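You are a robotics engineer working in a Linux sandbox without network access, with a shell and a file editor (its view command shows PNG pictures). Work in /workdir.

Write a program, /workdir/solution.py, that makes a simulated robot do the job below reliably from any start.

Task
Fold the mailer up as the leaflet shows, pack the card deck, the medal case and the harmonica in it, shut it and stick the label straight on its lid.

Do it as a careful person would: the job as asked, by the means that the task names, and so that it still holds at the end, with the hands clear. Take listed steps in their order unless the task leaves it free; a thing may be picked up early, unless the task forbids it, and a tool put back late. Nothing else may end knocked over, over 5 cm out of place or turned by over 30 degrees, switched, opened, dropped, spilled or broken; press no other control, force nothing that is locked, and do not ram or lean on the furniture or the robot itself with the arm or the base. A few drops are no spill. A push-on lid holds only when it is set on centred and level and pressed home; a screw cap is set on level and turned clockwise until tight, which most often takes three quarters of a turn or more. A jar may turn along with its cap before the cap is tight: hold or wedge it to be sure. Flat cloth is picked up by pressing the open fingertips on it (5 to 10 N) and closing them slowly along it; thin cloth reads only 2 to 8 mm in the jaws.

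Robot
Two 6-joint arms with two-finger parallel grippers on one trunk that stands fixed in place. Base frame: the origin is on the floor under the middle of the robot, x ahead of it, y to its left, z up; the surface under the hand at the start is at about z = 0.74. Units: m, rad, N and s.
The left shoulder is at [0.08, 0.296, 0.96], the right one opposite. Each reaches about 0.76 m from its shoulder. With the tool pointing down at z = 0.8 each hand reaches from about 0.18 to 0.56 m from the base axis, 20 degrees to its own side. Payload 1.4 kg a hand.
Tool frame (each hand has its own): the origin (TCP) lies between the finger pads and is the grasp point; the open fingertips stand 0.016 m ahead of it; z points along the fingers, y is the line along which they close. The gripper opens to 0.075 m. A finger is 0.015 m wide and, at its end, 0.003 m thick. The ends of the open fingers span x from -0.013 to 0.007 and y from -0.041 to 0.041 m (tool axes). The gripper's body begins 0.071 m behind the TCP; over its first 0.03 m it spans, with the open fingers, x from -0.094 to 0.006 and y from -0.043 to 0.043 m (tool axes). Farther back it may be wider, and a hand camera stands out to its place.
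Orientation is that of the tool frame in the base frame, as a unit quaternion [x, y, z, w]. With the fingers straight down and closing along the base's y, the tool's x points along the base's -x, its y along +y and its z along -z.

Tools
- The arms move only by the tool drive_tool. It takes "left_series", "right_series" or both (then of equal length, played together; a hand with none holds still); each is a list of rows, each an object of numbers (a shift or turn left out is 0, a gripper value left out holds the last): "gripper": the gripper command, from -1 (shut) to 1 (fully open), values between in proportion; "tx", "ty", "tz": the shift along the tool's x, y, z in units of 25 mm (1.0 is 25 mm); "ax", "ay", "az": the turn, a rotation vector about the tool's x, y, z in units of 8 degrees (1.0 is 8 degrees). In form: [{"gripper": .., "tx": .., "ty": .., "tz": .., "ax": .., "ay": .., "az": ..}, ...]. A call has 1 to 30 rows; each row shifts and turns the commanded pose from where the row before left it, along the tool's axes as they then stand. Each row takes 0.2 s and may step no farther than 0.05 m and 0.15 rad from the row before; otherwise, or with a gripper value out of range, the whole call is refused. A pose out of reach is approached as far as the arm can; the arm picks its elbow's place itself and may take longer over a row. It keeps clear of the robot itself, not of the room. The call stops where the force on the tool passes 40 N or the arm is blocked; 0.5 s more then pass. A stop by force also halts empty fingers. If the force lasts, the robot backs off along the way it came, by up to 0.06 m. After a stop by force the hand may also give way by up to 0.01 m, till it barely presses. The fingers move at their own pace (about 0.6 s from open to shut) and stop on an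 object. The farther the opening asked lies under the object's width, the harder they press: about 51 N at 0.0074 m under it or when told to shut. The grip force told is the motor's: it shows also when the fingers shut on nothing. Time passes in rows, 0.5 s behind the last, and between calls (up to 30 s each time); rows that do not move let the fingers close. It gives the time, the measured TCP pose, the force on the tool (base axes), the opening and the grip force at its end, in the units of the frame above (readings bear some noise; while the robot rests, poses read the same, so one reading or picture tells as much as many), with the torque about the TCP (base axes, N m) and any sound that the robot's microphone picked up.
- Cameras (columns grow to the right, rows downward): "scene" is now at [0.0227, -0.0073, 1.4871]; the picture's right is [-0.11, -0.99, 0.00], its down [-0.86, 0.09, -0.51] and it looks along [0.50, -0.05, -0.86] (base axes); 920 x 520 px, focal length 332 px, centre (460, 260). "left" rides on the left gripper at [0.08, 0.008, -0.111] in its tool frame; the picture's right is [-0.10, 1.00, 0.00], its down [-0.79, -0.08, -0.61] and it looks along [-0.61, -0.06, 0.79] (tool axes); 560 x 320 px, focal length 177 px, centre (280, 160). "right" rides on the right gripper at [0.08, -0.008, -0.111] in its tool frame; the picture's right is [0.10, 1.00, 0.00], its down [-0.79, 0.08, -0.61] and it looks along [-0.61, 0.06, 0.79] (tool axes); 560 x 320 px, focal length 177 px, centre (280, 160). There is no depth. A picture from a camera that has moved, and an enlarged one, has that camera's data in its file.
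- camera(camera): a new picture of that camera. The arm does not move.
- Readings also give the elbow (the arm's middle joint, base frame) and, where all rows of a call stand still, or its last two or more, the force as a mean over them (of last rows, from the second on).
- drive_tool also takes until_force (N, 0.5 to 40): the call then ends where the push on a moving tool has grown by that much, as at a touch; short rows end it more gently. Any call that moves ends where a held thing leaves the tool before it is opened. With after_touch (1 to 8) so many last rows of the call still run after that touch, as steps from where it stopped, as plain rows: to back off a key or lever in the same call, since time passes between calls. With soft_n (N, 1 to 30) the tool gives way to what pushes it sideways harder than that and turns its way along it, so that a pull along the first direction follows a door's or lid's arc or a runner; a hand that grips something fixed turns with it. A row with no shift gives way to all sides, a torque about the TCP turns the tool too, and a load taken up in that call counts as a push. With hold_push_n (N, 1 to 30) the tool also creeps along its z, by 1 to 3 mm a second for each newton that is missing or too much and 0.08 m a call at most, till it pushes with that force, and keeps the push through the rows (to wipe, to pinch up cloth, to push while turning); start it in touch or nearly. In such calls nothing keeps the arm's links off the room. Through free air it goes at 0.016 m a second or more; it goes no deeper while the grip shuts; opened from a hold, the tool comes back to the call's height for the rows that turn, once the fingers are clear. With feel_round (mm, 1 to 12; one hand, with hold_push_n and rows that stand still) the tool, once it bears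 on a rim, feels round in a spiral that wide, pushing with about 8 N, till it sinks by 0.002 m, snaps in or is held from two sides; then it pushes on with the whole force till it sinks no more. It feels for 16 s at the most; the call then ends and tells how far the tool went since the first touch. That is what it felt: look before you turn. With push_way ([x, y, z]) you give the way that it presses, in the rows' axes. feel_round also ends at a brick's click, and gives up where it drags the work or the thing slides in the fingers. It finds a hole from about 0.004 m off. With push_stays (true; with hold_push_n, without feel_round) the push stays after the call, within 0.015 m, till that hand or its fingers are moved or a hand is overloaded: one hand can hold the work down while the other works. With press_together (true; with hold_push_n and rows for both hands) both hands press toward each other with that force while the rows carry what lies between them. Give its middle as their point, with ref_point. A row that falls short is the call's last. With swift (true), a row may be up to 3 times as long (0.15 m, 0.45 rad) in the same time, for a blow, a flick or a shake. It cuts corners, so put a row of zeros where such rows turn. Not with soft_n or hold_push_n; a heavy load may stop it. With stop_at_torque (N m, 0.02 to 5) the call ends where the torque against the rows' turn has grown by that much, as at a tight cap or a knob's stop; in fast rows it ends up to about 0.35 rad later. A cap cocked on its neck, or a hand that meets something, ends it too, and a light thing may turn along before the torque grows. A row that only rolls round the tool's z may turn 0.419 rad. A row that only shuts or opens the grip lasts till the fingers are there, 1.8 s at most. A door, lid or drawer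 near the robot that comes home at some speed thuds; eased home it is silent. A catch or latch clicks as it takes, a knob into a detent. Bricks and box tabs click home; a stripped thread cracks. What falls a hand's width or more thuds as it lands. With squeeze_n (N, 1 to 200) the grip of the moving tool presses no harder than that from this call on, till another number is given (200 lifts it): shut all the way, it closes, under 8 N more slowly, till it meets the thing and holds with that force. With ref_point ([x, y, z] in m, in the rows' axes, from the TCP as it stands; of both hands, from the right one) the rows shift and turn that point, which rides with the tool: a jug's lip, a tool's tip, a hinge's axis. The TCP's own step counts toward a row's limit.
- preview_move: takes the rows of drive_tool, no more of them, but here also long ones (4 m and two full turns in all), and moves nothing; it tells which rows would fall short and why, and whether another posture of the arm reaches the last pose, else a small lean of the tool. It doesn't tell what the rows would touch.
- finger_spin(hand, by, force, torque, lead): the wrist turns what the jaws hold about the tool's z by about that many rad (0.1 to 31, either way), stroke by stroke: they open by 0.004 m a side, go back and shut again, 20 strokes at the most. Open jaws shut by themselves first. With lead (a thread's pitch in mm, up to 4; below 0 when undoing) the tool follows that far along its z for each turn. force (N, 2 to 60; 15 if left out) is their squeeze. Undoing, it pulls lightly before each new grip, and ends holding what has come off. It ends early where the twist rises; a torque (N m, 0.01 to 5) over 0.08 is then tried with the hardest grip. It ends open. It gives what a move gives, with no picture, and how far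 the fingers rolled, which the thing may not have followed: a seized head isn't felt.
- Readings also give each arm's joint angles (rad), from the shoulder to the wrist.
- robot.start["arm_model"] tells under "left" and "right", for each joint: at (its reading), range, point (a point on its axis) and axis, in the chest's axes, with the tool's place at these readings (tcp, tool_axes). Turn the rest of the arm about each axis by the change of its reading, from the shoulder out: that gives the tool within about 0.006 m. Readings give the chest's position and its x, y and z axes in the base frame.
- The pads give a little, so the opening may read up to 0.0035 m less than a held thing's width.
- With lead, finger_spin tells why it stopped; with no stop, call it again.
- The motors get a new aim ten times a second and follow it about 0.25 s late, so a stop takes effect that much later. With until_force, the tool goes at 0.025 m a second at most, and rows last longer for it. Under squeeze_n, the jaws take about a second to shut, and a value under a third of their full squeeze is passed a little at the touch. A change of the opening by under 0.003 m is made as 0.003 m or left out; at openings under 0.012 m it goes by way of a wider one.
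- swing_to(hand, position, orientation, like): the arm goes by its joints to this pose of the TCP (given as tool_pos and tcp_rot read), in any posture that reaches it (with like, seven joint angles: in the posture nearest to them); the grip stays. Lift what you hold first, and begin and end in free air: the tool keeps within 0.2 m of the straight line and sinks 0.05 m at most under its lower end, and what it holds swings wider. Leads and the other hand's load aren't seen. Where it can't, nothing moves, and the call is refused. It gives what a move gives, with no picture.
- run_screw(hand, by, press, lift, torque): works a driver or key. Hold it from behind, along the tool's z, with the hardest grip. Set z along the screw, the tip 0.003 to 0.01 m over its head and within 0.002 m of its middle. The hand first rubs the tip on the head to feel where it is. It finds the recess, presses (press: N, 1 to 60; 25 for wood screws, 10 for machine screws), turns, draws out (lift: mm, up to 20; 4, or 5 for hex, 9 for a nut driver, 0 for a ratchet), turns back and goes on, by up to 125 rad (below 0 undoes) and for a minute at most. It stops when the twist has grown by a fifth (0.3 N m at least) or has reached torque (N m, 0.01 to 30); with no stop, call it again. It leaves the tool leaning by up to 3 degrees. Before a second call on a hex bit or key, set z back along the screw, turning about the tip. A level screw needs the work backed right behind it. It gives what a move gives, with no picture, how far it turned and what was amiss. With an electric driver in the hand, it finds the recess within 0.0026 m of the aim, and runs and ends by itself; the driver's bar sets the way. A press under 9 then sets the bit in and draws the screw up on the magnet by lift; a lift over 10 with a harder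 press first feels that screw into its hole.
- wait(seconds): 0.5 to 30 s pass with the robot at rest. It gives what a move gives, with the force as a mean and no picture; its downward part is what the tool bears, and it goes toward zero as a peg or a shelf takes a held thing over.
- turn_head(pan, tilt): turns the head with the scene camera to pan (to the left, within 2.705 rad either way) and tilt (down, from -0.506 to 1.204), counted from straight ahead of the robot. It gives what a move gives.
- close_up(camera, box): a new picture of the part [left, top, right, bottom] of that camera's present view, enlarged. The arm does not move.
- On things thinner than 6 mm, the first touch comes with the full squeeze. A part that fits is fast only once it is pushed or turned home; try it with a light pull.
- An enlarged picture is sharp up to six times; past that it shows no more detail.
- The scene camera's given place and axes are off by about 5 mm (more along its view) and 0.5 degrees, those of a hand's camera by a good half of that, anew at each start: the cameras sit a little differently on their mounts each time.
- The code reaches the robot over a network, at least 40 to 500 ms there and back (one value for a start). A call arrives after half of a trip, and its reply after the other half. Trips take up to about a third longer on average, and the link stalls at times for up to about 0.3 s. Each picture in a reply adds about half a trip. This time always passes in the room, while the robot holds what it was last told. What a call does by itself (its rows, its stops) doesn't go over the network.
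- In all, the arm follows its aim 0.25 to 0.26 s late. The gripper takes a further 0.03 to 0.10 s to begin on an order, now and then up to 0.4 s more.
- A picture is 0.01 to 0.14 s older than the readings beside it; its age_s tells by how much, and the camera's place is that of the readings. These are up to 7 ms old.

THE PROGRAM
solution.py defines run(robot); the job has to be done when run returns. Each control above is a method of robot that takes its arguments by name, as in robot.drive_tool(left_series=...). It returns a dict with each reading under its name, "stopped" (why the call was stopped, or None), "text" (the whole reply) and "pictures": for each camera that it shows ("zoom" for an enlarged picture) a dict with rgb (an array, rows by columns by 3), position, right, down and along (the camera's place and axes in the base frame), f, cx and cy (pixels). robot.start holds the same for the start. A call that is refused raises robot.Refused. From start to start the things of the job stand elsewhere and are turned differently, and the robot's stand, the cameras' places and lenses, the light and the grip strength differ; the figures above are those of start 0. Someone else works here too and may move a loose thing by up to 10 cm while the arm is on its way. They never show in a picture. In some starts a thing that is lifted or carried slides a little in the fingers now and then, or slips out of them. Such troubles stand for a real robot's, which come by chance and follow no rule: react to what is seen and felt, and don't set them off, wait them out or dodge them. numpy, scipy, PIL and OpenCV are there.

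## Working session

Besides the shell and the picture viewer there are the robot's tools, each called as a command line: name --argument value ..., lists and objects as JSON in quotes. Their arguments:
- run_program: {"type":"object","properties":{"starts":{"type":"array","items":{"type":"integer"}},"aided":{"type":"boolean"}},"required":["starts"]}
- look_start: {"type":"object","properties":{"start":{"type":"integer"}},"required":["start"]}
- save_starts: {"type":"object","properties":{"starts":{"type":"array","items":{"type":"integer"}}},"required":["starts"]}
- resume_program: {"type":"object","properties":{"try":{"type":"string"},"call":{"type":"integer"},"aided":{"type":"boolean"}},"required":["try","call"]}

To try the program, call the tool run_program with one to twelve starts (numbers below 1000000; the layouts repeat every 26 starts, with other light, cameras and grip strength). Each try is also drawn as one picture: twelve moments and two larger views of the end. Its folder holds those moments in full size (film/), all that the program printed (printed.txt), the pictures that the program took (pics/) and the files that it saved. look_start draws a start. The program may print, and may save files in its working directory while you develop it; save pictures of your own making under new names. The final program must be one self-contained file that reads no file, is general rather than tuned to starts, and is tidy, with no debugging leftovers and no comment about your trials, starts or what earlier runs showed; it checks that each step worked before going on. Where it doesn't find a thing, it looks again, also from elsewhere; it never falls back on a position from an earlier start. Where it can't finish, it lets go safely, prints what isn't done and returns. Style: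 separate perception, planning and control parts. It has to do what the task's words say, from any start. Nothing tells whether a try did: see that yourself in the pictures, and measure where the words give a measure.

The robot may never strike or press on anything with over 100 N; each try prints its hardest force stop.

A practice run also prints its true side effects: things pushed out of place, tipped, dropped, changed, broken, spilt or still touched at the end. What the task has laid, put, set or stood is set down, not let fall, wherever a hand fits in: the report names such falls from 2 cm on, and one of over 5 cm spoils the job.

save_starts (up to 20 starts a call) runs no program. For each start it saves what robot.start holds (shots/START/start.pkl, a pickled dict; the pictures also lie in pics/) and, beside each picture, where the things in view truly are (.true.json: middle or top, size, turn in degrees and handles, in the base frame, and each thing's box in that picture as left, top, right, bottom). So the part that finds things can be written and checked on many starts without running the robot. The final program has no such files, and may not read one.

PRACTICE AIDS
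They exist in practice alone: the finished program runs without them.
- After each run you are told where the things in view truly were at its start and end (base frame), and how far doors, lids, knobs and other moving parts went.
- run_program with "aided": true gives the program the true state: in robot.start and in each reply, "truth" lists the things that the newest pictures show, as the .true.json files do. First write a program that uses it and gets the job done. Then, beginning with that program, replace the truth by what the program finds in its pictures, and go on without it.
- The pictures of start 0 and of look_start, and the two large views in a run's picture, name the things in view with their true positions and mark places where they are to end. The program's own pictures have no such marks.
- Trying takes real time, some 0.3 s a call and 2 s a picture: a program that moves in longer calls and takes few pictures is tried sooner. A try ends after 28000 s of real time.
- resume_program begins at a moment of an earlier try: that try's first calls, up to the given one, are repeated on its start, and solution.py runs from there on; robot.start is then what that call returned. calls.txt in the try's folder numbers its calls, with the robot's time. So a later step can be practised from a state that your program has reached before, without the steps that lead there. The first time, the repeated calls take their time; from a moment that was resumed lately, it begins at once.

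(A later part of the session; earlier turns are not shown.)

```bash
cd /workdir; cat src/e_plan.py src/f_control.py
```

```text
# ======================================================================
# Planning
# ======================================================================

ARM_GAP = 0.02
FINGER_COUNT = 2 * len(FINGER_SPHERES)
BULKY = np.r_[0:FINGER_COUNT:3, FINGER_COUNT:FINGER_COUNT + len(BODY_SPHERES)]


def leaning(toward, degrees):
    """Straight down, leant by so many degrees toward a level direction."""
    return unit(toward) * np.sin(np.radians(degrees)) - EZ * np.cos(np.radians(degrees))


def aimed(along, edge):
    """Tool axes: the fingers point along `along`, their straight edge (and the camera) faces `edge`."""
    z = unit(along)
    x = unit(edge - dot(edge, z)[..., None] * z)
    return np.stack([x, np.cross(z, x), z], -1)


def fingertip(axes, toward, opening):
    """The tool point at the end of the inner face of the finger that lies toward `toward`."""
    return TIP + EY * np.sign(axes[:, 1] @ toward) * opening / 2


class Waypoint:
    """A tool point brought to a place, with a jaw opening and a force that the tool is to exert there."""

    def __init__(self, axes, target, point=TIP, opening=None, force=(0, 0, 0)):
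        self.axes, self.target, self.point = axes, np.array(target, float), np.array(point, float)
        self.opening, self.force = opening, np.array(force, float)

    @property
    def pose(self):
        return frame(self.axes, self.target - self.axes @ self.point)

    def but(self, shift=(0, 0, 0), **changes):
        values = {**vars(self), **changes}
        values["target"] = values["target"] + np.asarray(shift, float)
        return Waypoint(**values)

    def toward(self, other, share):
        turn = rotation_vector(self.axes.T @ other.axes)
        begin = place(self.pose, other.point)
        opening = other.opening
        if opening is not None and self.opening is not None and self.opening > 0:
            opening = self.opening + (opening - self.opening) * share
        return Waypoint(self.axes @ rotation(turn * share), begin + (other.target - begin) * share, other.point,
                        opening, self.force + (other.force - self.force) * share)


class Room:
    """What the arms have to keep clear of."""

    def __init__(self, hands):
        self.hands = hands
        self.mailer = None
        self.blocks = {}

    def gaps(self, side, q, opening, mailer=None, skip=(), other=None):
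        """Clearances of the fingers and of the rest of the arm, by obstacle, for stacks of joint angles."""
        centres, radii = self.hands[side].arm.spheres(q, opening)
        distances = {"table": centres[..., 2] - TABLE_Z}
        for name, block in {**self.blocks, "platform": PLATFORM, "trunk": TRUNK}.items():
            if name not in skip:
                distances[name] = block.distance(centres) - (ARM_GAP if block in (PLATFORM, TRUNK) else 0)
        mailer = mailer or self.mailer
        if mailer and "mailer" not in skip:
            distances["mailer"] = mailer.distance(centres, skip)
        if "arm" not in skip:
            partner = self.hands[OTHER[side]]
            theirs, their_radii = partner.arm.spheres(*(other or (partner.q, partner.opening)))
            squares = dot(centres, centres)[..., None] + dot(theirs, theirs) - 2 * centres @ theirs.T
            distances["arm"] = (np.sqrt(np.maximum(squares, 0)) - their_radii).min(-1) - ARM_GAP
        return {name: ((d - radii)[..., :FINGER_COUNT].min(-1), (d - radii)[..., FINGER_COUNT:].min(-1))
                for name, d in distances.items()}

    def clearance(self, side, q, opening, **options):
        return np.min([np.minimum(*pair) for pair in self.gaps(side, q, opening, **options).values()], axis=0)

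    def poke_margin(self, side, q, mailer, opening=0):
        """Clearance from things, where the very ends of the fingers may touch."""
        centres, radii = self.hands[side].arm.spheres(q, opening)
        allowance = np.zeros(len(radii))
        allowance[:FINGER_COUNT] = np.tile(np.interp(FINGER_SPHERES[:, 3], [-0.05, -0.01, 0.008], [0, 0.008, 0.03]), 2)
        distances = [centres[..., 2] - TABLE_Z, mailer.distance(centres)]
        distances += [block.distance(centres) for block in self.blocks.values()]
        return (np.min(distances, axis=0) - radii + allowance).min(-1)

    def robot_margin(self, side, q, others=None, opening=0):
        """Clearance from the robot's own body and from postures of the other arm (its present one by default)."""
        partner = self.hands[OTHER[side]]
        centres, radii = self.hands[side].arm.spheres(q, opening)
        centres, radii = centres[..., BULKY, :], radii[BULKY]
        nearest = np.minimum(PLATFORM.distance(centres), TRUNK.distance(centres))
        for posture in partner.postures() if others is None else others:
            theirs, their_radii = (values[BULKY] for values in partner.arm.spheres(*posture))
            squares = dot(centres, centres)[..., None] + dot(theirs, theirs) - 2 * centres @ theirs.T
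            nearest = np.minimum(nearest, (np.sqrt(np.maximum(squares, 0)) - their_radii).min(-1))
        return (nearest - radii).min(-1) - ARM_GAP

    def route(self, side, begin, end, opening, margin=0.02, skip=()):
        """Joint angles from begin to end between which straight lines keep clear, or None."""
        arm = self.hands[side].arm
        at_ends = self.clearance(side, np.array([begin, end]), opening, skip=skip)
        tips = place(arm.tool(np.array([begin, end])), TIP)

        def is_free(a, b):
            q = np.linspace(a, b, int(np.abs(b - a).max() / 0.04) + 2)
            away = np.linalg.norm(place(arm.tool(q), TIP)[:, None] - tips, axis=-1)
            needed = np.minimum(margin, (at_ends - 0.002 + 0.2 * away).min(-1))
            return bool(np.all(self.clearance(side, q, opening, skip=skip) >= needed))

        def escapes(q):
            T = arm.tool(q)
            for shift in (0.06 * EZ, -0.06 * T[:3, 2], 0.12 * EZ, -0.12 * T[:3, 2], 0.06 * EZ - 0.06 * T[:3, 2]):
                angles, slack = arm.solve(frame(T[:3, :3], T[:3, 3] + shift))
                if slack > 0:
                    yield angles

        if is_free(begin, end):
            return [begin, end]
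        trees = [[[q]] + [[q, via] for via in escapes(q) if is_free(q, via)] for q in (begin, end)]
        for first in trees[0]:
            for last in trees[1]:
                if is_free(first[-1], last[-1]):
                    return first + last[::-1]
        random = np.random.default_rng(0)
        for attempt in range(300):
            grown, facing = trees[attempt % 2], trees[1 - attempt % 2]
            via = grown[random.integers(len(grown))][-1] if attempt % 3 else (begin + end) / 2
            via = via + random.normal(0, 0.25, 6) * [1, 1, 1, 1, 1, 2] + [0, -0.1, 0, 0, 0, 0]
            if arm.solve(arm.tool(via))[1] < 0.05 or np.any(via < arm.limits[:, 0]) or np.any(via > arm.limits[:, 1]):
                continue
            branch, partner = (min(tree, key=lambda b: np.abs(b[-1] - via).sum()) for tree in (grown, facing))
            if is_free(branch[-1], via):
                grown.append(branch + [via])
                if is_free(via, partner[-1]):
                    joined = grown[-1] + partner[::-1]
                    return joined[::-1] if attempt % 2 else joined
        return None


TIP_CORNERS = TIP + np.array([(x, y, 0) for x in (-0.005, 0.005) for y in (-0.003, 0.003)])
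POKE_AXES = np.array([aimed(leaning(turned(EZ, way) @ EX, lean), turned(EZ, way + roll) @ EX)
                      for lean in (8, 20, 32, 44, 56, 68) for way in range(0, 360, 45 if lean < 10 else 20)
                      for roll in range(0, 360, 30)])


class Touch:
    """A spot that the shut fingertips press on, the way they press, the force and the mailer's shape meanwhile."""

    def __init__(self, spot, way, force, mailer):
        self.spot, self.way, self.force, self.mailer = spot, unit(way), np.array(force, float), mailer

    def tool_points(self, axes):
        """The part of the tips that meets the spot first."""
        weights = np.exp((self.way @ axes) @ TIP_CORNERS.T / 0.0007)
        return weights @ TIP_CORNERS / weights.sum(-1, keepdims=True)

    def waypoint(self, axes):
        return Waypoint(axes, self.spot, self.tool_points(axes), 0, self.force)


def rate_pokes(room, side, touch, axes, others):
    """Joint angles and margins (m) for the tool axes that may serve for a touch."""
    arm = room.hands[side].arm
    axes = axes[axes[:, :, 2] @ touch.way > -0.15]
    q, slack = arm.reach(frame(axes, touch.spot - (axes @ touch.tool_points(axes)[..., None])[..., 0]))
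    keep = slack > 0.08
    axes, q, slack = axes[keep], q[keep], slack[keep]
    give = touch.force @ arm.jacobian(q, TIP)[:, :3] / JOINT_STIFFNESS
    aims = q + give
    margin = np.minimum(np.minimum(slack, arm.solve(arm.tool(aims))[1]) * 0.08, (0.3 - np.abs(give).max(1)) * 0.2)
    for stage in range(3):
        keep = np.argsort(-margin)[:np.clip(np.sum(margin > 0.002), 40, None)]
        axes, q, aims, margin = axes[keep], q[keep], aims[keep], margin[keep]
        if stage == 0:
            margin = np.minimum(margin, room.poke_margin(side, q, touch.mailer))
        elif stage == 1:
            for angles in (q, aims):
                margin = np.minimum(margin, room.robot_margin(side, angles, others))
    return axes, q, margin


def plan_pokes(room, side, touches, keys=6, others=None):
    """Waypoints for a row of touches, with the tool turned so that it keeps clear; and the least margin."""
    chosen = np.unique(np.linspace(0, len(touches) - 1, keys).round().astype(int))
    layers, costs, links = [], None, []
    for k in chosen:
        axes, q, margin = rate_pokes(room, side, touches[k], POKE_AXES, others)
        if len(q) == 0:
            return None, -np.inf
        own = np.exp(-margin / 0.007) + 0.01 * np.abs(q[:, 5]) + 0.03 * axes[:, 2, 2]
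        if layers:
            total = costs[:, None] + 0.3 * np.sum((layers[-1][1][:, None] - q) ** 2, axis=-1)
            links.append(total.argmin(0))
            own = own + total.min(0)
        costs = own
        layers.append((axes, q, margin))
    picks = [costs.argmin()]
    for link in links[::-1]:
        picks.insert(0, link[picks[0]])
    key_q = np.array([layer[1][i] for layer, i in zip(layers, picks)])
    q = np.stack([np.interp(np.arange(len(touches)), chosen, column) for column in key_q.T], -1)
    axes = room.hands[side].arm.true_tool(q)[:, :3, :3]
    return [t.waypoint(a) for t, a in zip(touches, axes)], min(layer[2][i] for layer, i in zip(layers, picks))


# ======================================================================
# Control
# ======================================================================

class Setback(Exception):
    """A step did not go as planned."""


class Hand:
    """One arm's model, what it was last told and what it last read."""

    def __init__(self, start, side):
        self.side = side
        self.arm = Arm(start, side)
        self.read(start)
        self.adopt_reading()

    def read(self, reply):
        axes = Rotation.from_quat(reply[self.side + "_tcp_rot"]).as_matrix()
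        self.read_pose = frame(axes, reply[self.side + "_tool_pos"])
        self.q = self.arm.solve(self.read_pose)[0]
        self.opening = reply[self.side + "_width"]

    def adopt_reading(self):
        self.command = self.read_pose
        self.aim = self.q
        self.lead = np.zeros(6)
        self.goal = Waypoint(self.pose[:3, :3], place(self.pose, TIP), opening=self.opening)

    @property
    def pose(self):
        return self.arm.true_tool(self.q)

    def postures(self):
        """Joint angles and opening, as they are and as they are commanded."""
        return [(self.q, self.opening), (self.arm.solve(self.command)[0], self.opening)]

    def miss(self):
        """From where the goal's tool point is to where it should be."""
        return self.goal.target - place(self.pose, self.goal.point)

    def force(self):
        """The force that the tool exerts, from how far the soft joints trail their command."""
        torques = JOINT_STIFFNESS * (self.arm.solve(self.command)[0] - self.q)
        J = self.arm.jacobian(self.q, self.goal.point)[:3]
        weights = 1 / (JOINT_STIFFNESS * JOINT_LAG)
        return np.linalg.lstsq(J.T * weights[:, None], torques * weights, rcond=None)[0]

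    def motor_aims(self, waypoints):
        """Joint angles at the waypoints, and what is added to them to exert the waypoints' forces."""
        q, _ = self.arm.reach(np.array([w.pose for w in waypoints]))
        J = [self.arm.jacobian(angles, w.point)[:3] for angles, w in zip(q, waypoints)]
        return q, np.array([j.T @ w.force for j, w in zip(J, waypoints)]) / JOINT_STIFFNESS


class Controller:
    """Turns waypoints into rows for the robot."""

    def __init__(self, robot):
        self.robot = robot
        self.hands = {side: Hand(robot.start, side) for side in SIDES}

    def take(self, reply):
        for hand in self.hands.values():
            hand.read(reply)
        return reply

    def wait(self, seconds):
        self.take(self.robot.wait(seconds=seconds))

    def follow(self, pace=0.008, **paths):
        """Lead each named hand through its waypoints; `pace` is the longest step (m) in 0.2 s."""
        count = max(len(path) for path in paths.values())
        fine = {side: [] for side in paths}
        for i in range(count):
            legs = {}
            for side, path in paths.items():
                begin = fine[side][-1] if fine[side] else self.hands[side].goal
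                legs[side] = (begin, path[min(i, len(path) - 1)])
            steps = max(self.steps_for(side, *leg, pace) for side, leg in legs.items())
            for side, (begin, end) in legs.items():
                fine[side] += [begin.toward(end, (k + 1) / steps) for k in range(steps)]
        self.play({side: (*self.hands[side].motor_aims(path), path) for side, path in fine.items()})

    def steps_for(self, side, begin, end, pace):
        hand = self.hands[side]
        q, push = hand.motor_aims([begin, end])
        first, last = hand.arm.tool(q + push)
        length = np.linalg.norm(last[:3, 3] - first[:3, 3])
        turn = np.linalg.norm(rotation_vector(first[:3, :3].T @ last[:3, :3]))
        return max(1, int(np.ceil(max(length / pace, turn / min(0.12, 10 * pace)))))

    def play(self, plans):
        """Send joint aims (angles, additions for force, waypoints) to the robot, ahead by the joints' friction."""
        commands = {}
        for side, (q, push, path) in plans.items():
            hand = self.hands[side]
            commands[side] = []
            for angles, extra in zip(q, push):
                hand.lead = np.clip(hand.lead + 2 * (angles - hand.aim), -JOINT_LAG, JOINT_LAG)
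                hand.aim = angles
                commands[side].append(hand.arm.tool(angles + extra + hand.lead))
        rows = {side: [] for side in plans}
        for i in range(len(next(iter(commands.values())))):
            steps = {side: inverse(self.hands[side].command) @ poses[i] for side, poses in commands.items()}
            parts = 1 + int(max(max(np.linalg.norm(d[:3, 3]) / 0.048, np.linalg.norm(rotation_vector(d[:3, :3])) / 0.145)
                                for d in steps.values()))
            for side, step in steps.items():
                rows[side] += self.rows_for(step, parts, plans[side][2][i].opening)
                self.hands[side].command = commands[side][i]
        for side, (_, _, path) in plans.items():
            hand = self.hands[side]
            hand.goal = path[-1].but(opening=hand.goal.opening if path[-1].opening is None else path[-1].opening)
        for i in range(0, len(next(iter(rows.values()))), 30):
            reply = self.take(self.robot.drive_tool(**{side + "_series": rows[side][i:i + 30] for side in rows}))
            if reply["stopped"]:
                for side in rows:
                    self.hands[side].adopt_reading()
                raise Setback("a move was stopped: " + reply["stopped"])

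    @staticmethod
    def rows_for(step, parts, opening):
        turn = rotation_vector(step[:3, :3]) / parts
        rows = []
        for k in range(parts):
            shift = rotation(-k * turn) @ step[:3, 3] / parts
            values = np.r_[shift / 0.025, np.degrees(turn) / 8]
            rows.append(dict(zip(("tx", "ty", "tz", "ax", "ay", "az"), map(float, values))))
            if opening is not None:
                rows[-1]["gripper"] = float(np.clip(2 * opening / WIDE_OPEN - 1, -1, 1))
        return rows

    def move(self, side, *path, pace=0.008):
        self.follow(pace, **{side: list(path)})

    def glide(self, side, joints, end):
        """Go through free air along straight lines between joint angles, ending at the waypoint `end`."""
        q = [joints[0]]
        for a, b in zip(joints[:-1], joints[1:]):
            steps = int(np.ceil(np.abs((b - a) / [0.08, 0.08, 0.1, 0.14, 0.14, 0.14]).max() + 1e-9))
            q += list(np.linspace(a, b, steps + 1)[1:])
        q = np.array(q[1:])
        self.play({side: (q, 0 * q, [end] * len(q))})
```

```bash
cd /workdir; cat exp/prim.py; for f in exp/walls1.py exp/walls2.py exp/ear1.py exp/side1.py; do echo "## $f"; cat $f; done
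```

```text
YIELD = 1.2
def scoop(m, crease, panel, edge, steps, camera, tilt=0, opening=.04, moment=.22, skew=0):
    """steps: (angle, lean, depth, axial force)"""
    path = []; P = PANELS[crease]; inward = -(m.frames()[P.parent][:3, :3] @ P.outward)
    for angle, lean, depth, axial in steps:
        F = m.folded({crease: angle}).frames(); T = F[panel]; R = F[crease][:3, :3]
        corner = place(T, [*edge, -CARD / 2]); along, normal = R @ P.outward, R @ EZ
        lever = (corner - place(F[crease], P.hinge)) @ along
        z = leaning(inward, lean); A = turned(normal, skew) @ aimed(z, camera) @ turned(EY, -tilt)
        tip = corner + z * depth if lean + angle < 90 else corner - along * depth
        path.append(Waypoint(A, tip, fingertip(A, -inward, opening) + EX * .005 * np.clip(tilt / 10, -1, 1), opening, normal * moment * min(1, angle / 14) / lever - along * axial))
    return path
def ramp(rows, step=8):
    rows = np.array(rows, float); a = np.linspace(rows[0, 0], rows[-1, 0], int(abs(rows[-1, 0] - rows[0, 0]) / step) + 2)
    return np.array([np.interp(a, rows[:, 0], rows[:, j]) for j in range(rows.shape[1])]).T

def poking(hand, points, lean=20):
    out = unit((points - hand.arm.base) * [1, 1, 0])
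    return aimed(leaning(out, lean), -out)

def plan_drag(room, m, goal, edge_x=.2):
    turn = wrap(goal.yaw - m.yaw); n = int(max(abs(turn) / 5, np.hypot(goal.x - m.x, goal.y - m.y) / .02)) + 1
    stages = [m.moved(m.x + (goal.x - m.x) * t, m.y + (goal.y - m.y) * t, m.yaw + turn * t) for t in np.linspace(0, 1, n + 1)]
    grid = np.array([(x, y, 0) for x in np.arange(-.225, .23, .045) for y in np.arange(-.12, .31, .04)])
    F = m.frames(); flat = [k for k in PANELS if F[k][2, 2] > .998 and F[k][2, 3] < TABLE_Z + .02]
    spots = grid[np.min([PANELS[k].outside(grid) for k in flat], 0) < -.014]
    tracks = np.stack([place(s.pose, spots) for s in stages], 1)
    lasts, wrists = {}, {}
    for side, hand in room.hands.items():
        A = poking(hand, tracks); q, slack = hand.arm.reach(frame(A, tracks - A @ TIP).reshape(-1, 4, 4))
        q = q.reshape(len(spots), -1, 6); ok = (slack.reshape(len(spots), -1) > .3) & (tracks[..., 0] > edge_x + .015)
        for k, s in enumerate(stages):
            live = ok[:, :k + 1].all(1)
            if live.any():
                g = room.gaps(side, q[live, k], 0, mailer=s, skip=flat + ['arm']); g.pop('table')
                ok[live, k] = np.min([np.minimum(*p) for p in g.values()], 0) > .015
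        lasts[side] = np.cumprod(ok, 1).sum(1) - 1; wrists[side] = q
    pairs = [(min(lasts['left'][i], lasts['right'][j]), np.linalg.norm(spots[i] - spots[j]), i, j) for i in range(len(spots)) for j in range(len(spots))]
    for last, span, i, j in sorted((p for p in pairs if p[0] > 0 and p[1] > .28), key=lambda p: (-p[0], -p[1])):
        if all(np.minimum(*room.gaps('left', wrists['left'][i, k], 0, skip=['mailer'], other=(wrists['right'][j, k], 0))['arm']) > .035 for k in (0, last // 2, last)):
            return {'left': tracks[i, :last + 1], 'right': tracks[j, :last + 1]}, last == n

def drag(b, goal, N=8, mu=.55):
    for attempt in range(6):
        m = b.m
        if np.hypot(m.x - goal.x, m.y - goal.y) < .015 and abs(wrap(m.yaw - goal.yaw)) < 6: return
        tracks, whole = plan_drag(b.room, m, goal)
        log('   check drag', whole, {s: (np.round(t[0], 2), np.round(t[-1], 2)) for s, t in tracks.items()})
        W = {s: [Waypoint(poking(b.hands[s], p), p, opening=0, force=-N * EZ + mu * N * d) for p, d in zip(t, unit(np.r_[[[0, 0, 0]], np.diff(t, axis=0)]))] for s, t in tracks.items()}
        for s in SIDES: b.travel(s, W[s][0].but(.025 * EZ, force=0 * EZ))
        b.c.follow(.008, **{s: [W[s][0].but(force=0 * EZ), W[s][0]] for s in SIDES})
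        for s in SIDES: b.st(s, 'down')
        b.c.follow(.012, **W)
        for s in SIDES: b.st(s, 'dragged')
        b.c.follow(.008, **{s: [W[s][-1].but(force=-N * EZ), W[s][-1].but(force=0 * EZ), W[s][-1].but(.04 * EZ, force=0 * EZ)] for s in SIDES})
        b.look('drag')
        if 'DRY' in globals(): b.room.mailer = m.moved(goal.x, goal.y, goal.yaw); return

def park(b, side):
    p = np.array([.25, .33 * -SIGN[side], .92]); h = b.hands[side]
    b.travel(side, Waypoint(poking(h, p, 10), p))
def press(b, side, w):
    free = w.but(force=0 * EZ); b.travel(side, free.but(-.025 * w.axes[:, 2])); b.c.move(side, free, w, pace=.012); b.st(side, 'hold')
def release(b, side, back=.04):
    h = b.hands[side]; w = h.goal.but(target=place(h.pose, h.goal.point), force=0 * EZ)
    b.c.move(side, w.but(.003 * EZ), w.but(-back * w.axes[:, 2]), pace=.012)
def assume(b, **a):
    if 'DRY' in globals(): b.room.mailer = b.m.folded({k.replace('_', ' '): v for k, v in a.items()})
def dry_look(b):
    if 'DRY' in globals(): b.look = lambda *a, **k: None

def flat_panels(m): 
    F = m.frames(); return [k for k in PANELS if F[k][2, 2] > .998 and F[k][2, 3] < TABLE_Z + .02]
def plan_hold(room, side, spots, states, others=(), N=20):
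    arm = room.hands[side].arm
    A = np.array([aimed(leaning(turned(EZ, d) @ EX, l), turned(EZ, d + r) @ EX) for l in (10, 20, 30, 40) for d in range(0, 360, 20) for r in range(0, 360, 30)])
    A, P = np.tile(A, (len(spots), 1, 1)), np.repeat(spots, len(A), 0)
    q, slack = arm.reach(frame(A, P - A @ TIP)); keep = slack > .15; A, P, q, slack = A[keep], P[keep], q[keep], slack[keep]
    give = -arm.jacobian(q, TIP)[:, 2] / JOINT_STIFFNESS; F = np.minimum(N, .2 / abs(give).max(1)); qc = q + give * F[:, None]
    score = np.minimum(np.minimum(slack, arm.solve(arm.tool(qc))[1]) * .08, .025)
    def tighten(gaps):
        nonlocal A, P, q, qc, score, F
        for name, (f, r) in gaps.items(): score = np.minimum(score, r if name == 'table' else np.minimum(f + .008, r))
        keep = np.argsort(-score - F * .0005)[:max(60, len(score) // 2)]; A, P, q, qc, score, F = A[keep], P[keep], q[keep], qc[keep], score[keep], F[keep]
    tighten(room.gaps(side, q, 0, skip=['mailer', 'arm']))
    g = room.gaps(side, qc, 0, skip=['mailer', 'arm']); tighten({k: g[k] for k in ('platform', 'trunk')})
    for s in states: tighten({'m': room.gaps(side, q, 0, mailer=s, skip=flat_panels(s) + ['arm'])['mailer']})
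    for o in others:
        tighten({'a': room.gaps(side, q, 0, skip=['mailer'], other=o)['arm']}); tighten({'a': room.gaps(side, qc, 0, skip=['mailer'], other=o)['arm']})
    k = np.argmax(score + F * .0005 - .004 * A[:, 2, 2] - .001 * abs(q[:, 5]))
    log('   check holdplan', side, len(A), 'score %.3f F %.0f' % (score[k], F[k]), np.round(A[k][:, 2], 2), np.round(q[k], 2), mm(place(inverse(states[0].pose), P[k])))
    if score[k] < .015: log('   check   why', {n: mm(np.min(v)) for n, v in room.gaps(side, qc[k], 0, skip=['mailer', 'arm']).items() if n in ('platform', 'trunk')}, [mm(room.gaps(side, q[k], 0, mailer=s, skip=flat_panels(s) + ['arm'])['mailer']).tolist() for s in states], [[mm(np.min(room.gaps(side, x[k], 0, skip=['mailer'], other=o)['arm'])) for x in (q, qc)] for o in others])
    return Waypoint(A[k], P[k], opening=0, force=-F[k] * EZ)
def postures(b, side, path, n=5):
    path = [path[int(i)] for i in np.linspace(0, len(path) - 1, n)]; q, push = b.hands[side].motor_aims(path)
    return [(a, w.opening or 0) for a, w in zip(q + push, path)]

def flick(b, P, path, out, N=0, pace=.01, gap=.006):
    c = b.c; w = path[0].but(force=0 * EZ); h = b.hands[P]; N = np.linalg.norm(path[0].force); push = unit(path[0].force)
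    b.travel(P, w.but(out * gap + .012 * EZ))
    c.move(P, w.but(out * gap), w.but(out * gap, force=-3 * EZ), pace=.006)
    dz = -h.miss()[2] * EZ; w = w.but(dz)
    c.move(P, w.but(force=-3 * EZ + push * 5.5), w.but(force=-.5 * EZ + push * N), pace=.006); b.st(P, 'push')
    dz = dz - out * (h.miss() @ out)
    c.move(P, *[p.but(dz) for p in path[1:]], pace=pace); b.st(P, 'lift')
    return dz

def shove(m, crease, panel, rows, camera, step=5, moment=.22):
    """Shut fingers on the outer face. rows: angle, lean, tilt, x, y (edge point), depth, share of the moment"""
    path, states = [], []; P = PANELS[crease]; inward = -(m.frames()[P.parent][:3, :3] @ P.outward)
    for angle, lean, tilt, x, y, depth, share in ramp(rows, step):
        s = m.folded({crease: angle}); F = s.frames(); T = F[panel]; R = F[crease][:3, :3]
        corner = place(T, [x, y, -CARD / 2]); along, normal = R @ P.outward, R @ EZ
        A = aimed(leaning(inward, lean), camera) @ turned(EY, -tilt)
        tip = corner + leaning(inward, lean - 17) * depth if lean - 17 + angle < 90 else corner - along * depth
        lever = (tip - place(F[crease], P.hinge)) @ along
        path.append(Waypoint(A, tip, fingertip(A, inward, .006) + EX * .005 * np.clip(tilt / 10, -1, 1), 0, normal * moment * share / lever)); states.append(s)
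    return path, states

def stroke(m, crease, panel, edge, rows, camera, step=4, opening=.04, moment=.22):
    """rows: angle, lean, depth, axial, tilt, skew"""
    return [scoop(m, crease, panel, edge, [s[:4]], camera, s[4], opening, moment, s[5])[0] for s in ramp(rows, step)]
def slack_off(b, P, way):
    w = b.hands[P].goal.but(force=0 * EZ); b.c.move(P, w, w.but(way), pace=.015)
def edge_height(m, panel, E): return place(m.frames()[panel], [*E, -CARD / 2])[2] - TABLE_Z
def lift_path(m, crease, panel, E, rows, cam, side=0, step=4, opening=.04):
    return [w.but(force=w.force + m.way(1, 0, 0) * side * r[3]) for w, r in zip(stroke(m, crease, panel, E, rows, cam, step, opening), ramp(rows, step))]
def back_off(b, P, path, out):
    back = [w.but(force=0 * EZ) for w in path[::-1]][:int(len(path) * .7):2]
    b.c.move(P, *back, back[-1].but(out * .03 + .03 * EZ), pace=.02)
def raise_wall(b, crease, P, panel, E, camera, tilt, skew, N, spots, top, side=0):
    m0 = b.m
    c = b.c; H = OTHER[P]; s = np.sign(E[1]); see = dict(half=.2, at=(0, .04 * s + .03, .06)); key = crease.replace(' ', '_')
    for attempt in range(6):
        m = b.m; a = m.angles[crease]; out = m.way(0, s, 0); cam = m.way(*camera); h = edge_height(m, panel, E)
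        if a > 25: break
        assert abs(m.yaw - m0.yaw) < 5 and attempt < 4
        flat = h < .009; d = 0 if flat else min(.016, (h - .003) * 1.1); lean = 10 if flat else 24
        rows = [(a, lean, d, N, tilt, skew), (max(a + 5, 20), lean, d, N, tilt, skew), (35, 24, d, N * .8, tilt, skew), (45, 28, d, N * .5, tilt, skew), (62, 28, .018, 0, tilt, skew * .8), (top, 28, .018, 0, tilt, skew * .3)]
        path = lift_path(m, crease, panel, E, rows, cam, side); log('--- raise', crease, flat); b.check(P, *path)
        if attempt == 0 and spots: press(b, H, plan_hold(b.room, H, [m.point(*p, .0015) for p in spots], [m.folded({crease: x}) for x in np.linspace(top, a, 4)], postures(b, P, path), 18))
        if flat: flick(b, P, path, out, N)
        else:
            w = path[0].but(force=0 * EZ); b.travel(P, w.but(out * .025 + .003 * EZ)); c.move(P, w.but(out * .012), w); b.st(P, 'under')
            c.move(P, *path, pace=.012); b.st(P, 'end')
        b.look(**see); b.st(H); back_off(b, P, path, out); b.look('rest', **see, need={crease: 35}); assume(b, **{key: top * .55 - 5})
    if spots: release(b, H)
    b.save(crease[:4] + 'up')
def overfold(b, crease, P, panel, camera, rows, spots):
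    c = b.c; H = OTHER[P]; s = np.sign(rows[0][4]); see = dict(half=.2, at=(0, .04 * s + .03, .06)); key = crease.replace(' ', '_')
    m = b.m; a = m.angles[crease]; out = m.way(0, s, 0); top = rows[-1][0]
    path, states = shove(m, crease, panel, [(a, *rows[0][1:])] + [r for r in rows[1:] if r[0] > a + 5], m.way(*camera))
    log('--- over', crease); b.check2(P, path, states)
    if spots: press(b, H, plan_hold(b.room, H, [m.point(*p, .0015) for p in spots], [m.folded({crease: x}) for x in np.linspace(top, a, 4)], postures(b, P, path), 16))
    w = path[0].but(force=0 * EZ); b.travel(P, w.but(out * .025 + .003 * EZ)); c.move(P, w); b.st(P, 'under')
    c.move(P, *path, pace=.015); b.st(P, 'end'); c.wait(20); b.st(H); back_off(b, P, path, out); release(b, H)
    b.look('rest', **see, need={crease: 88}); assume(b, **{key: 88}); b.save(crease[:4] + 'over')

def pinch_way(m, side, x, tilt, camera, depth=.012, force=0):
    F = m.frames()['front wall']; A = aimed(F[:3, 1], m.way(camera, 0, 0)) @ turned(EY, -tilt)
    return Waypoint(A, place(F, [x, -.1315 + depth, 0]), 0 * EZ, 0, -force * EZ)
def plan_pinch(b, side, states, others=None, xs=(.03, .05, .07)):
    best = None; s = SIGN[side]
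    for x in xs:
        for camera in (s, -s):
            for tilt in (-30, -15, 0, 15, 30, 40):
                score = .03
                for m in states:
                    w = pinch_way(m, side, s * x, tilt, camera, force=10); q, slack = b.hands[side].arm.reach(w.pose)
                    qc = sum(b.hands[side].motor_aims([w]))[0]
                    g = b.room.gaps(side, q, .03, mailer=m, skip=['arm', 'front wall'])
                    score = min(score, slack * .08, min(min(v) for v in g.values()), *(b.room.robot_margin(side, a, others or []) for a in (q, qc)))
                score += .0001 * tilt * camera * s + .05 * x
                if best is None or score > best[0]: best = (score, s * x, tilt, camera)
    log('   check pinch', side, best); return best[1:]
def pinch(b, side, grip, upright=88, force=10):
    m = b.m; w = pinch_way(m, side, *grip).but(opening=.03)
    b.travel(side, w.but(-.045 * w.axes[:, 2])); b.c.move(side, w, pace=.012); b.c.move(side, *[w.but(opening=0)] * 4)
    b.room.mailer = m = m.folded({'front wall': upright}); b.c.move(side, pinch_way(m, side, *grip), pinch_way(m, side, *grip, force=force), pace=.01); b.st(side, 'pinch')
def unpinch(b, side):
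    h = b.hands[side]; w = h.goal.but(force=0 * EZ); b.c.move(side, w, *[w.but(opening=.03)] * 3, w.but(-.05 * w.axes[:, 2], opening=.03), pace=.012)
def slide_box(b, side, grip, goal):
    m = b.m; turn = wrap(goal[2] - m.yaw); n = int(max(abs(turn) / 4, np.hypot(goal[0] - m.x, goal[1] - m.y) / .015)) + 1
    stages = [m.moved(m.x + (goal[0] - m.x) * t, m.y + (goal[1] - m.y) * t, m.yaw + turn * t) for t in np.linspace(0, 1, n + 1)]
    b.c.move(side, *[pinch_way(s, side, *grip) for s in stages], pace=.012); b.room.mailer = stages[-1]
def sweep(m, crease, at, angles, moment, rest=None, extra=lambda a: {}):
    out = []; P = PANELS[crease]; rest = angles[0] if rest is None else rest
    for a in angles:
        s = m.folded({crease: a, **extra(a)}); F = s.frames()[crease]; lever = (np.array([*at, 0]) - P.hinge) @ P.outward
        out.append(Touch(place(F, [*at, -CARD / 2]), F[:3, 2], F[:3, 2] * moment / lever * np.clip((a - rest) / 25, 0, 1), s))
    return out
def fold_ear(b, name, top=135, hold=10):
    P = name.split()[0]; m = b.m; wall = PANELS[name].parent; a = m.angles[name]; sy = 1 if wall == 'back wall' else -1
    w0 = m.angles[wall]; extra = (lambda x: {wall: np.interp(x, [0, 90, 140], [w0, w0, w0 - 8])}) if sy > 0 else (lambda x: {})
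    T = sweep(m, name, (SIGN[P] * .139, sy * .074), np.r_[a - 18, np.linspace(a, top, 19)], .075, a - 5, extra); T[0].mailer = m
    for t in T: t.force = t.force + EZ * .3 * np.linalg.norm(t.force)
    t0 = time.time(); path, margin = plan_pokes(b.room, P, T); I = inverse(m.pose)[:3, :3]
    log('   check ear', name, 'margin %.3f' % margin, 't %.1f' % (time.time() - t0), [np.round(I @ w.axes[:, 2], 1).tolist() for w in path[::10]], [np.round(I @ w.axes[:, 0], 1).tolist() for w in path[::10]])
    b.travel(P, path[0]); b.c.move(P, *path, pace=.01); b.st(P, 'ear end'); b.look(half=.12, at=(SIGN[P] * .09, sy * .03, .04), need={name: top})
    if hold: b.c.wait(hold)
    w = path[len(path) // 3].but(force=0 * EZ)
    b.c.move(P, *[p.but(force=0 * EZ) for p in path[:len(path) // 3:-2]], w, w.but(-.03 * w.axes[:, 2] + .02 * EZ), pace=.015)
    b.look('rest', half=.15, at=(SIGN[P] * .06, 0, .04), need={name: 80}); assume(b, **{name: 80})

def stroke2(m, shares, panel, reach, rows, camera, opening, moment, step=5):
    """rows: angle, lean, tilt, skew, across, depth, axial, share; reach = flat distance of the edge along the first crease's outward"""
    crease = next(iter(shares)); P = PANELS[crease]; inward = -(m.frames()[P.parent][:3, :3] @ P.outward); path, states = [], []
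    for angle, lean, tilt, skew, across, depth, axial, share in ramp(rows, step):
        s = m.folded({n: angle * k for n, k in shares.items()}); F = s.frames(); T = F[panel]; axis = F[crease][:3, :3] @ P.axis
        corner = place(T, P.outward * reach + np.abs(P.axis) * across - EZ * CARD / 2); face = lean - (0 if opening else 17)
        tip = corner + leaning(inward, face) * depth if face + angle < 90 else corner - T[:3, :3] @ P.outward * depth
        chord = (tip if face + angle >= 90 else corner) - place(F[crease], P.hinge); chord -= axis * (chord @ axis); normal = np.cross(axis, unit(chord))
        A = turned(normal, skew) @ aimed(leaning(inward, lean), camera) @ turned(EY, -tilt)
        point = (fingertip(A, -inward, opening) if opening else fingertip(A, inward, .006)) + EX * .005 * np.clip(tilt / 10, -1, 1)
        path.append(Waypoint(A, tip, point, opening, normal * moment * share / np.linalg.norm(chord) - unit(chord) * axial)); states.append(s)
    return path, states
def play_stroke(b, P, path, out, flat=False, hold=0, see={}):
    if flat: flick(b, P, path, out)
    else:
        w = path[0].but(force=0 * EZ); b.travel(P, w.but(out * .02 + .005 * EZ)); b.c.move(P, w.but(out * .008), w); b.c.move(P, *path, pace=.012); b.st(P, 'end')
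    b.look(**see)
    if hold: b.c.wait(hold)
    back_off(b, P, path, out); b.look('rest', **see)
def side_prefold(b, P):
    s = SIGN[P]; m = b.m; out = m.way(s, 0, 0); cam = m.way(0, -1, 0); see = dict(half=.13, at=(s * .14, 0, .03))
    top, inner, outer = (P + n for n in (' wall top', ' inner wall', ' outer wall')); sh = {top: .55, inner: .45}; total = lambda: b.m.angles[top] + b.m.angles[inner]
    for k in range(3):
        a = total(); m = b.m
        if a > 25: break
        h = edge_height(m, inner, (s * .2487, 0)); flat = h < .008; d = 0 if flat else min(.016, h - .003); lean = 12 if flat else 24; N = 4.5
        path, st = stroke2(m, sh, inner, .2487, [(a, lean, 0, 0, 0, d, N, 0), (a + 22, lean, 0, 0, 0, d, N, 1), (45, 26, 0, 0, 0, d, N * .6, 1), (62, 28, 0, 0, 0, .016, 1.5, 1), (105, 28, 0, 0, 0, .016, 1, 1)], cam, .04, .11, 4)
        b.check2(P, path, st, 'flick'); play_stroke(b, P, path, out, flat, 0, see); assume(b, **{top: 25, inner: 20})
    a = total(); m = b.m
    path, st = stroke2(m, sh, inner, .2487, [(a, 35, 0, 0, 0, .018, 0, 0), (80, 32, 0, 0, 0, .018, 0, .8), (150, 28, 0, 0, 0, .022, 0, 1.2), (182, 25, 0, 0, 0, .025, 0, 2)], cam, 0, .11)
    b.check2(P, path, st, 'prefold'); play_stroke(b, P, path, out, False, 20, see); assume(b, **{top: 58, inner: 48})
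def side_raise(b, P):
    s = SIGN[P]; m = b.m; out = m.way(s, 0, 0); cam = m.way(0, -1, 0); see = dict(half=.13, at=(s * .12, 0, .03)); outer = P + ' outer wall'
    path, st = stroke2(m, {outer: 1}, outer, .176, [(0, 45, 15, 0, 0, 0, 3, 0), (14, 45, 15, 0, 0, 0, 3, 1), (40, 45, 20, 0, 0, .004, 2, 1), (62, 45, 25, 0, 0, .018, 0, 1), (90, 40, 25, 0, 0, .018, 0, 1.3), (91, 40, 25, 0, 0, .018, 0, 2)], cam, 0, .13)
    b.check2(P, path, st, 'outer'); play_stroke(b, P, path, out, False, 15, see); assume(b, **{outer: 50})
## exp/walls1.py
def run(robot):
    b = Lab(robot, CAL12); c = b.c; dry_look(b)
    A = ('back wall', 'left', 'left lid wing', (-.104, .234), (-1, 0, 0), 33, 24)
    raise_wall(b, *A, 5, [(-.04, -.02), (-.02, -.03), (0, -.04), (-.04, -.045)], 90, .36)
    overfold(b, *A[:3], A[4], [(0, 32, 30, -.104, .234, .018, 0), (80, 32, 30, -.104, .234, .018, .8), (100, 32, 25, -.1, .234, .022, 1), (130, 28, 15, -.07, .234, .08, 1.3), (168, 20, 5, -.07, .234, .085, 1.6)], [(.19, 0), (.21, 0), (.19, .03)])
    if b.m.angles['back wall'] < 75 or b.m.angles['lid'] > 12: return
    raise_wall(b, 'front wall', 'right', 'front wall', (.07, -.1315), (1, 0, 0), 26, 0, 7, [(-.08, 0), (-.06, -.02), (-.08, -.015), (-.08, -.03)], 80)
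    if b.m.angles['front wall'] < 25: return
    overfold(b, 'front wall', 'right', 'front wall', (1, 0, 0), [(0, 35, 0, .03, -.1315, .018, 0), (80, 32, 0, .03, -.1315, .016, .8), (165, 28, 0, .03, -.1315, .014, 1.6)], [(-.165, .03), (-.19, 0), (-.21, 0)])
    park(b, 'left'); park(b, 'right'); b.look('all'); b.save('walls')
## exp/walls2.py
def run(robot):
    b = Lab(robot, CAL12); c = b.c; dry_look(b); m = b.m
    rows = [(30, 35, 0, .04, -.1315, .018, 0), (80, 32, 0, .04, -.1315, .016, .8), (140, 30, 0, .04, -.1315, .014, 1.4), (142, 30, 0, .04, -.1315, .014, 2.5)]
    path, states = shove(m, 'front wall', 'front wall', rows, m.way(1, 0, 0))
    park(b, 'right')
    hold = plan_hold(b.room, 'left', [m.point(x, y, .0015) for x in (-.02, 0) for y in (.03, .045)], states[::-7], postures(b, 'right', path), 18)
    press(b, 'left', hold.but(force=hold.force + m.way(0, -1, 0) * 2))
    raise_wall(b, 'front wall', 'right', 'front wall', (.04, -.1315), (1, 0, 0), 0, 0, 6.5, None, 85)
    overfold(b, 'front wall', 'right', 'front wall', (1, 0, 0), rows, None)
    if b.m.angles['front wall'] < 70: return
    overfold(b, 'back wall', 'left', 'left lid wing', (-1, 0, 0), [(0, 32, 30, -.104, .234, .018, 0), (80, 32, 30, -.104, .234, .018, .8), (98, 32, 25, -.1, .234, .022, 1), (122, 30, 15, -.06, .234, .116, 1.1), (140, 22, 5, -.05, .234, .116, 1.4), (142, 22, 5, -.05, .234, .116, 2.3)], [(.19, 0), (.21, 0), (.19, .03)])
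    if b.m.angles['back wall'] < 75 or b.m.angles['lid'] > 12: return
    park(b, 'left'); b.look('all'); b.save('walls')
    goal = (.40, .035, -90); grip = plan_pinch(b, 'right', [b.m, b.m.moved(*goal)]); pinch(b, 'right', grip, force=0); slide_box(b, 'right', grip, goal)
    b.c.move('right', pinch_way(b.m, 'right', *grip, force=10)); b.st('right', 'held'); b.look('turned'); b.save('turned')
    fold_ear(b, 'left front ear'); b.save('ear1'); fold_ear(b, 'left back ear'); b.save('ear2')
## exp/ear1.py
def run(robot):
    b = Lab(robot, CAL12); c = b.c; dry_look(b); name = 'left back ear'; P = 'left'; m = b.m; a = m.angles[name]; wall = 'back wall'
    c.move('right', b.hands['right'].goal.but(force=-16 * EZ))
    T = sweep(m, name, (-.139, .074), np.r_[a - 18, np.linspace(a, 140, 19)], .09, a - 5, lambda x: {wall: np.interp(x, [0, 20, 60, 140], [83, 87, 83, 80])}); T[0].mailer = m
    for t in T: t.force = t.force + EZ * .4 * np.linalg.norm(t.force)
    path, margin = plan_pokes(b.room, P, T); I = inverse(m.pose)[:3, :3]
    log('   check ear', 'margin %.3f' % margin, [np.round(I @ w.axes[:, 2], 1).tolist() for w in path[::6]], [np.round(I @ w.axes[:, 0], 1).tolist() for w in path[::6]])
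    b.travel(P, path[0])
    for k in range(1, 20, 2):
        c.move(P, *path[k:k + 2], pace=.01); b.st(P, 'nom %d' % T[min(19, k + 1)].mailer.angles[name]); b.look(half=.1, at=(-.1, .04, .04))
## exp/side1.py
def run(robot):
    b = Lab(robot, CAL12); c = b.c; dry_look(b)
    c.move('right', b.hands['right'].goal.but(force=-16 * EZ))
    fold_ear(b, 'left back ear'); b.save('ear2')
    side_prefold(b, 'left'); b.st('right'); b.save('L')
    side_raise(b, 'left'); b.st('right'); b.save('outer')
```

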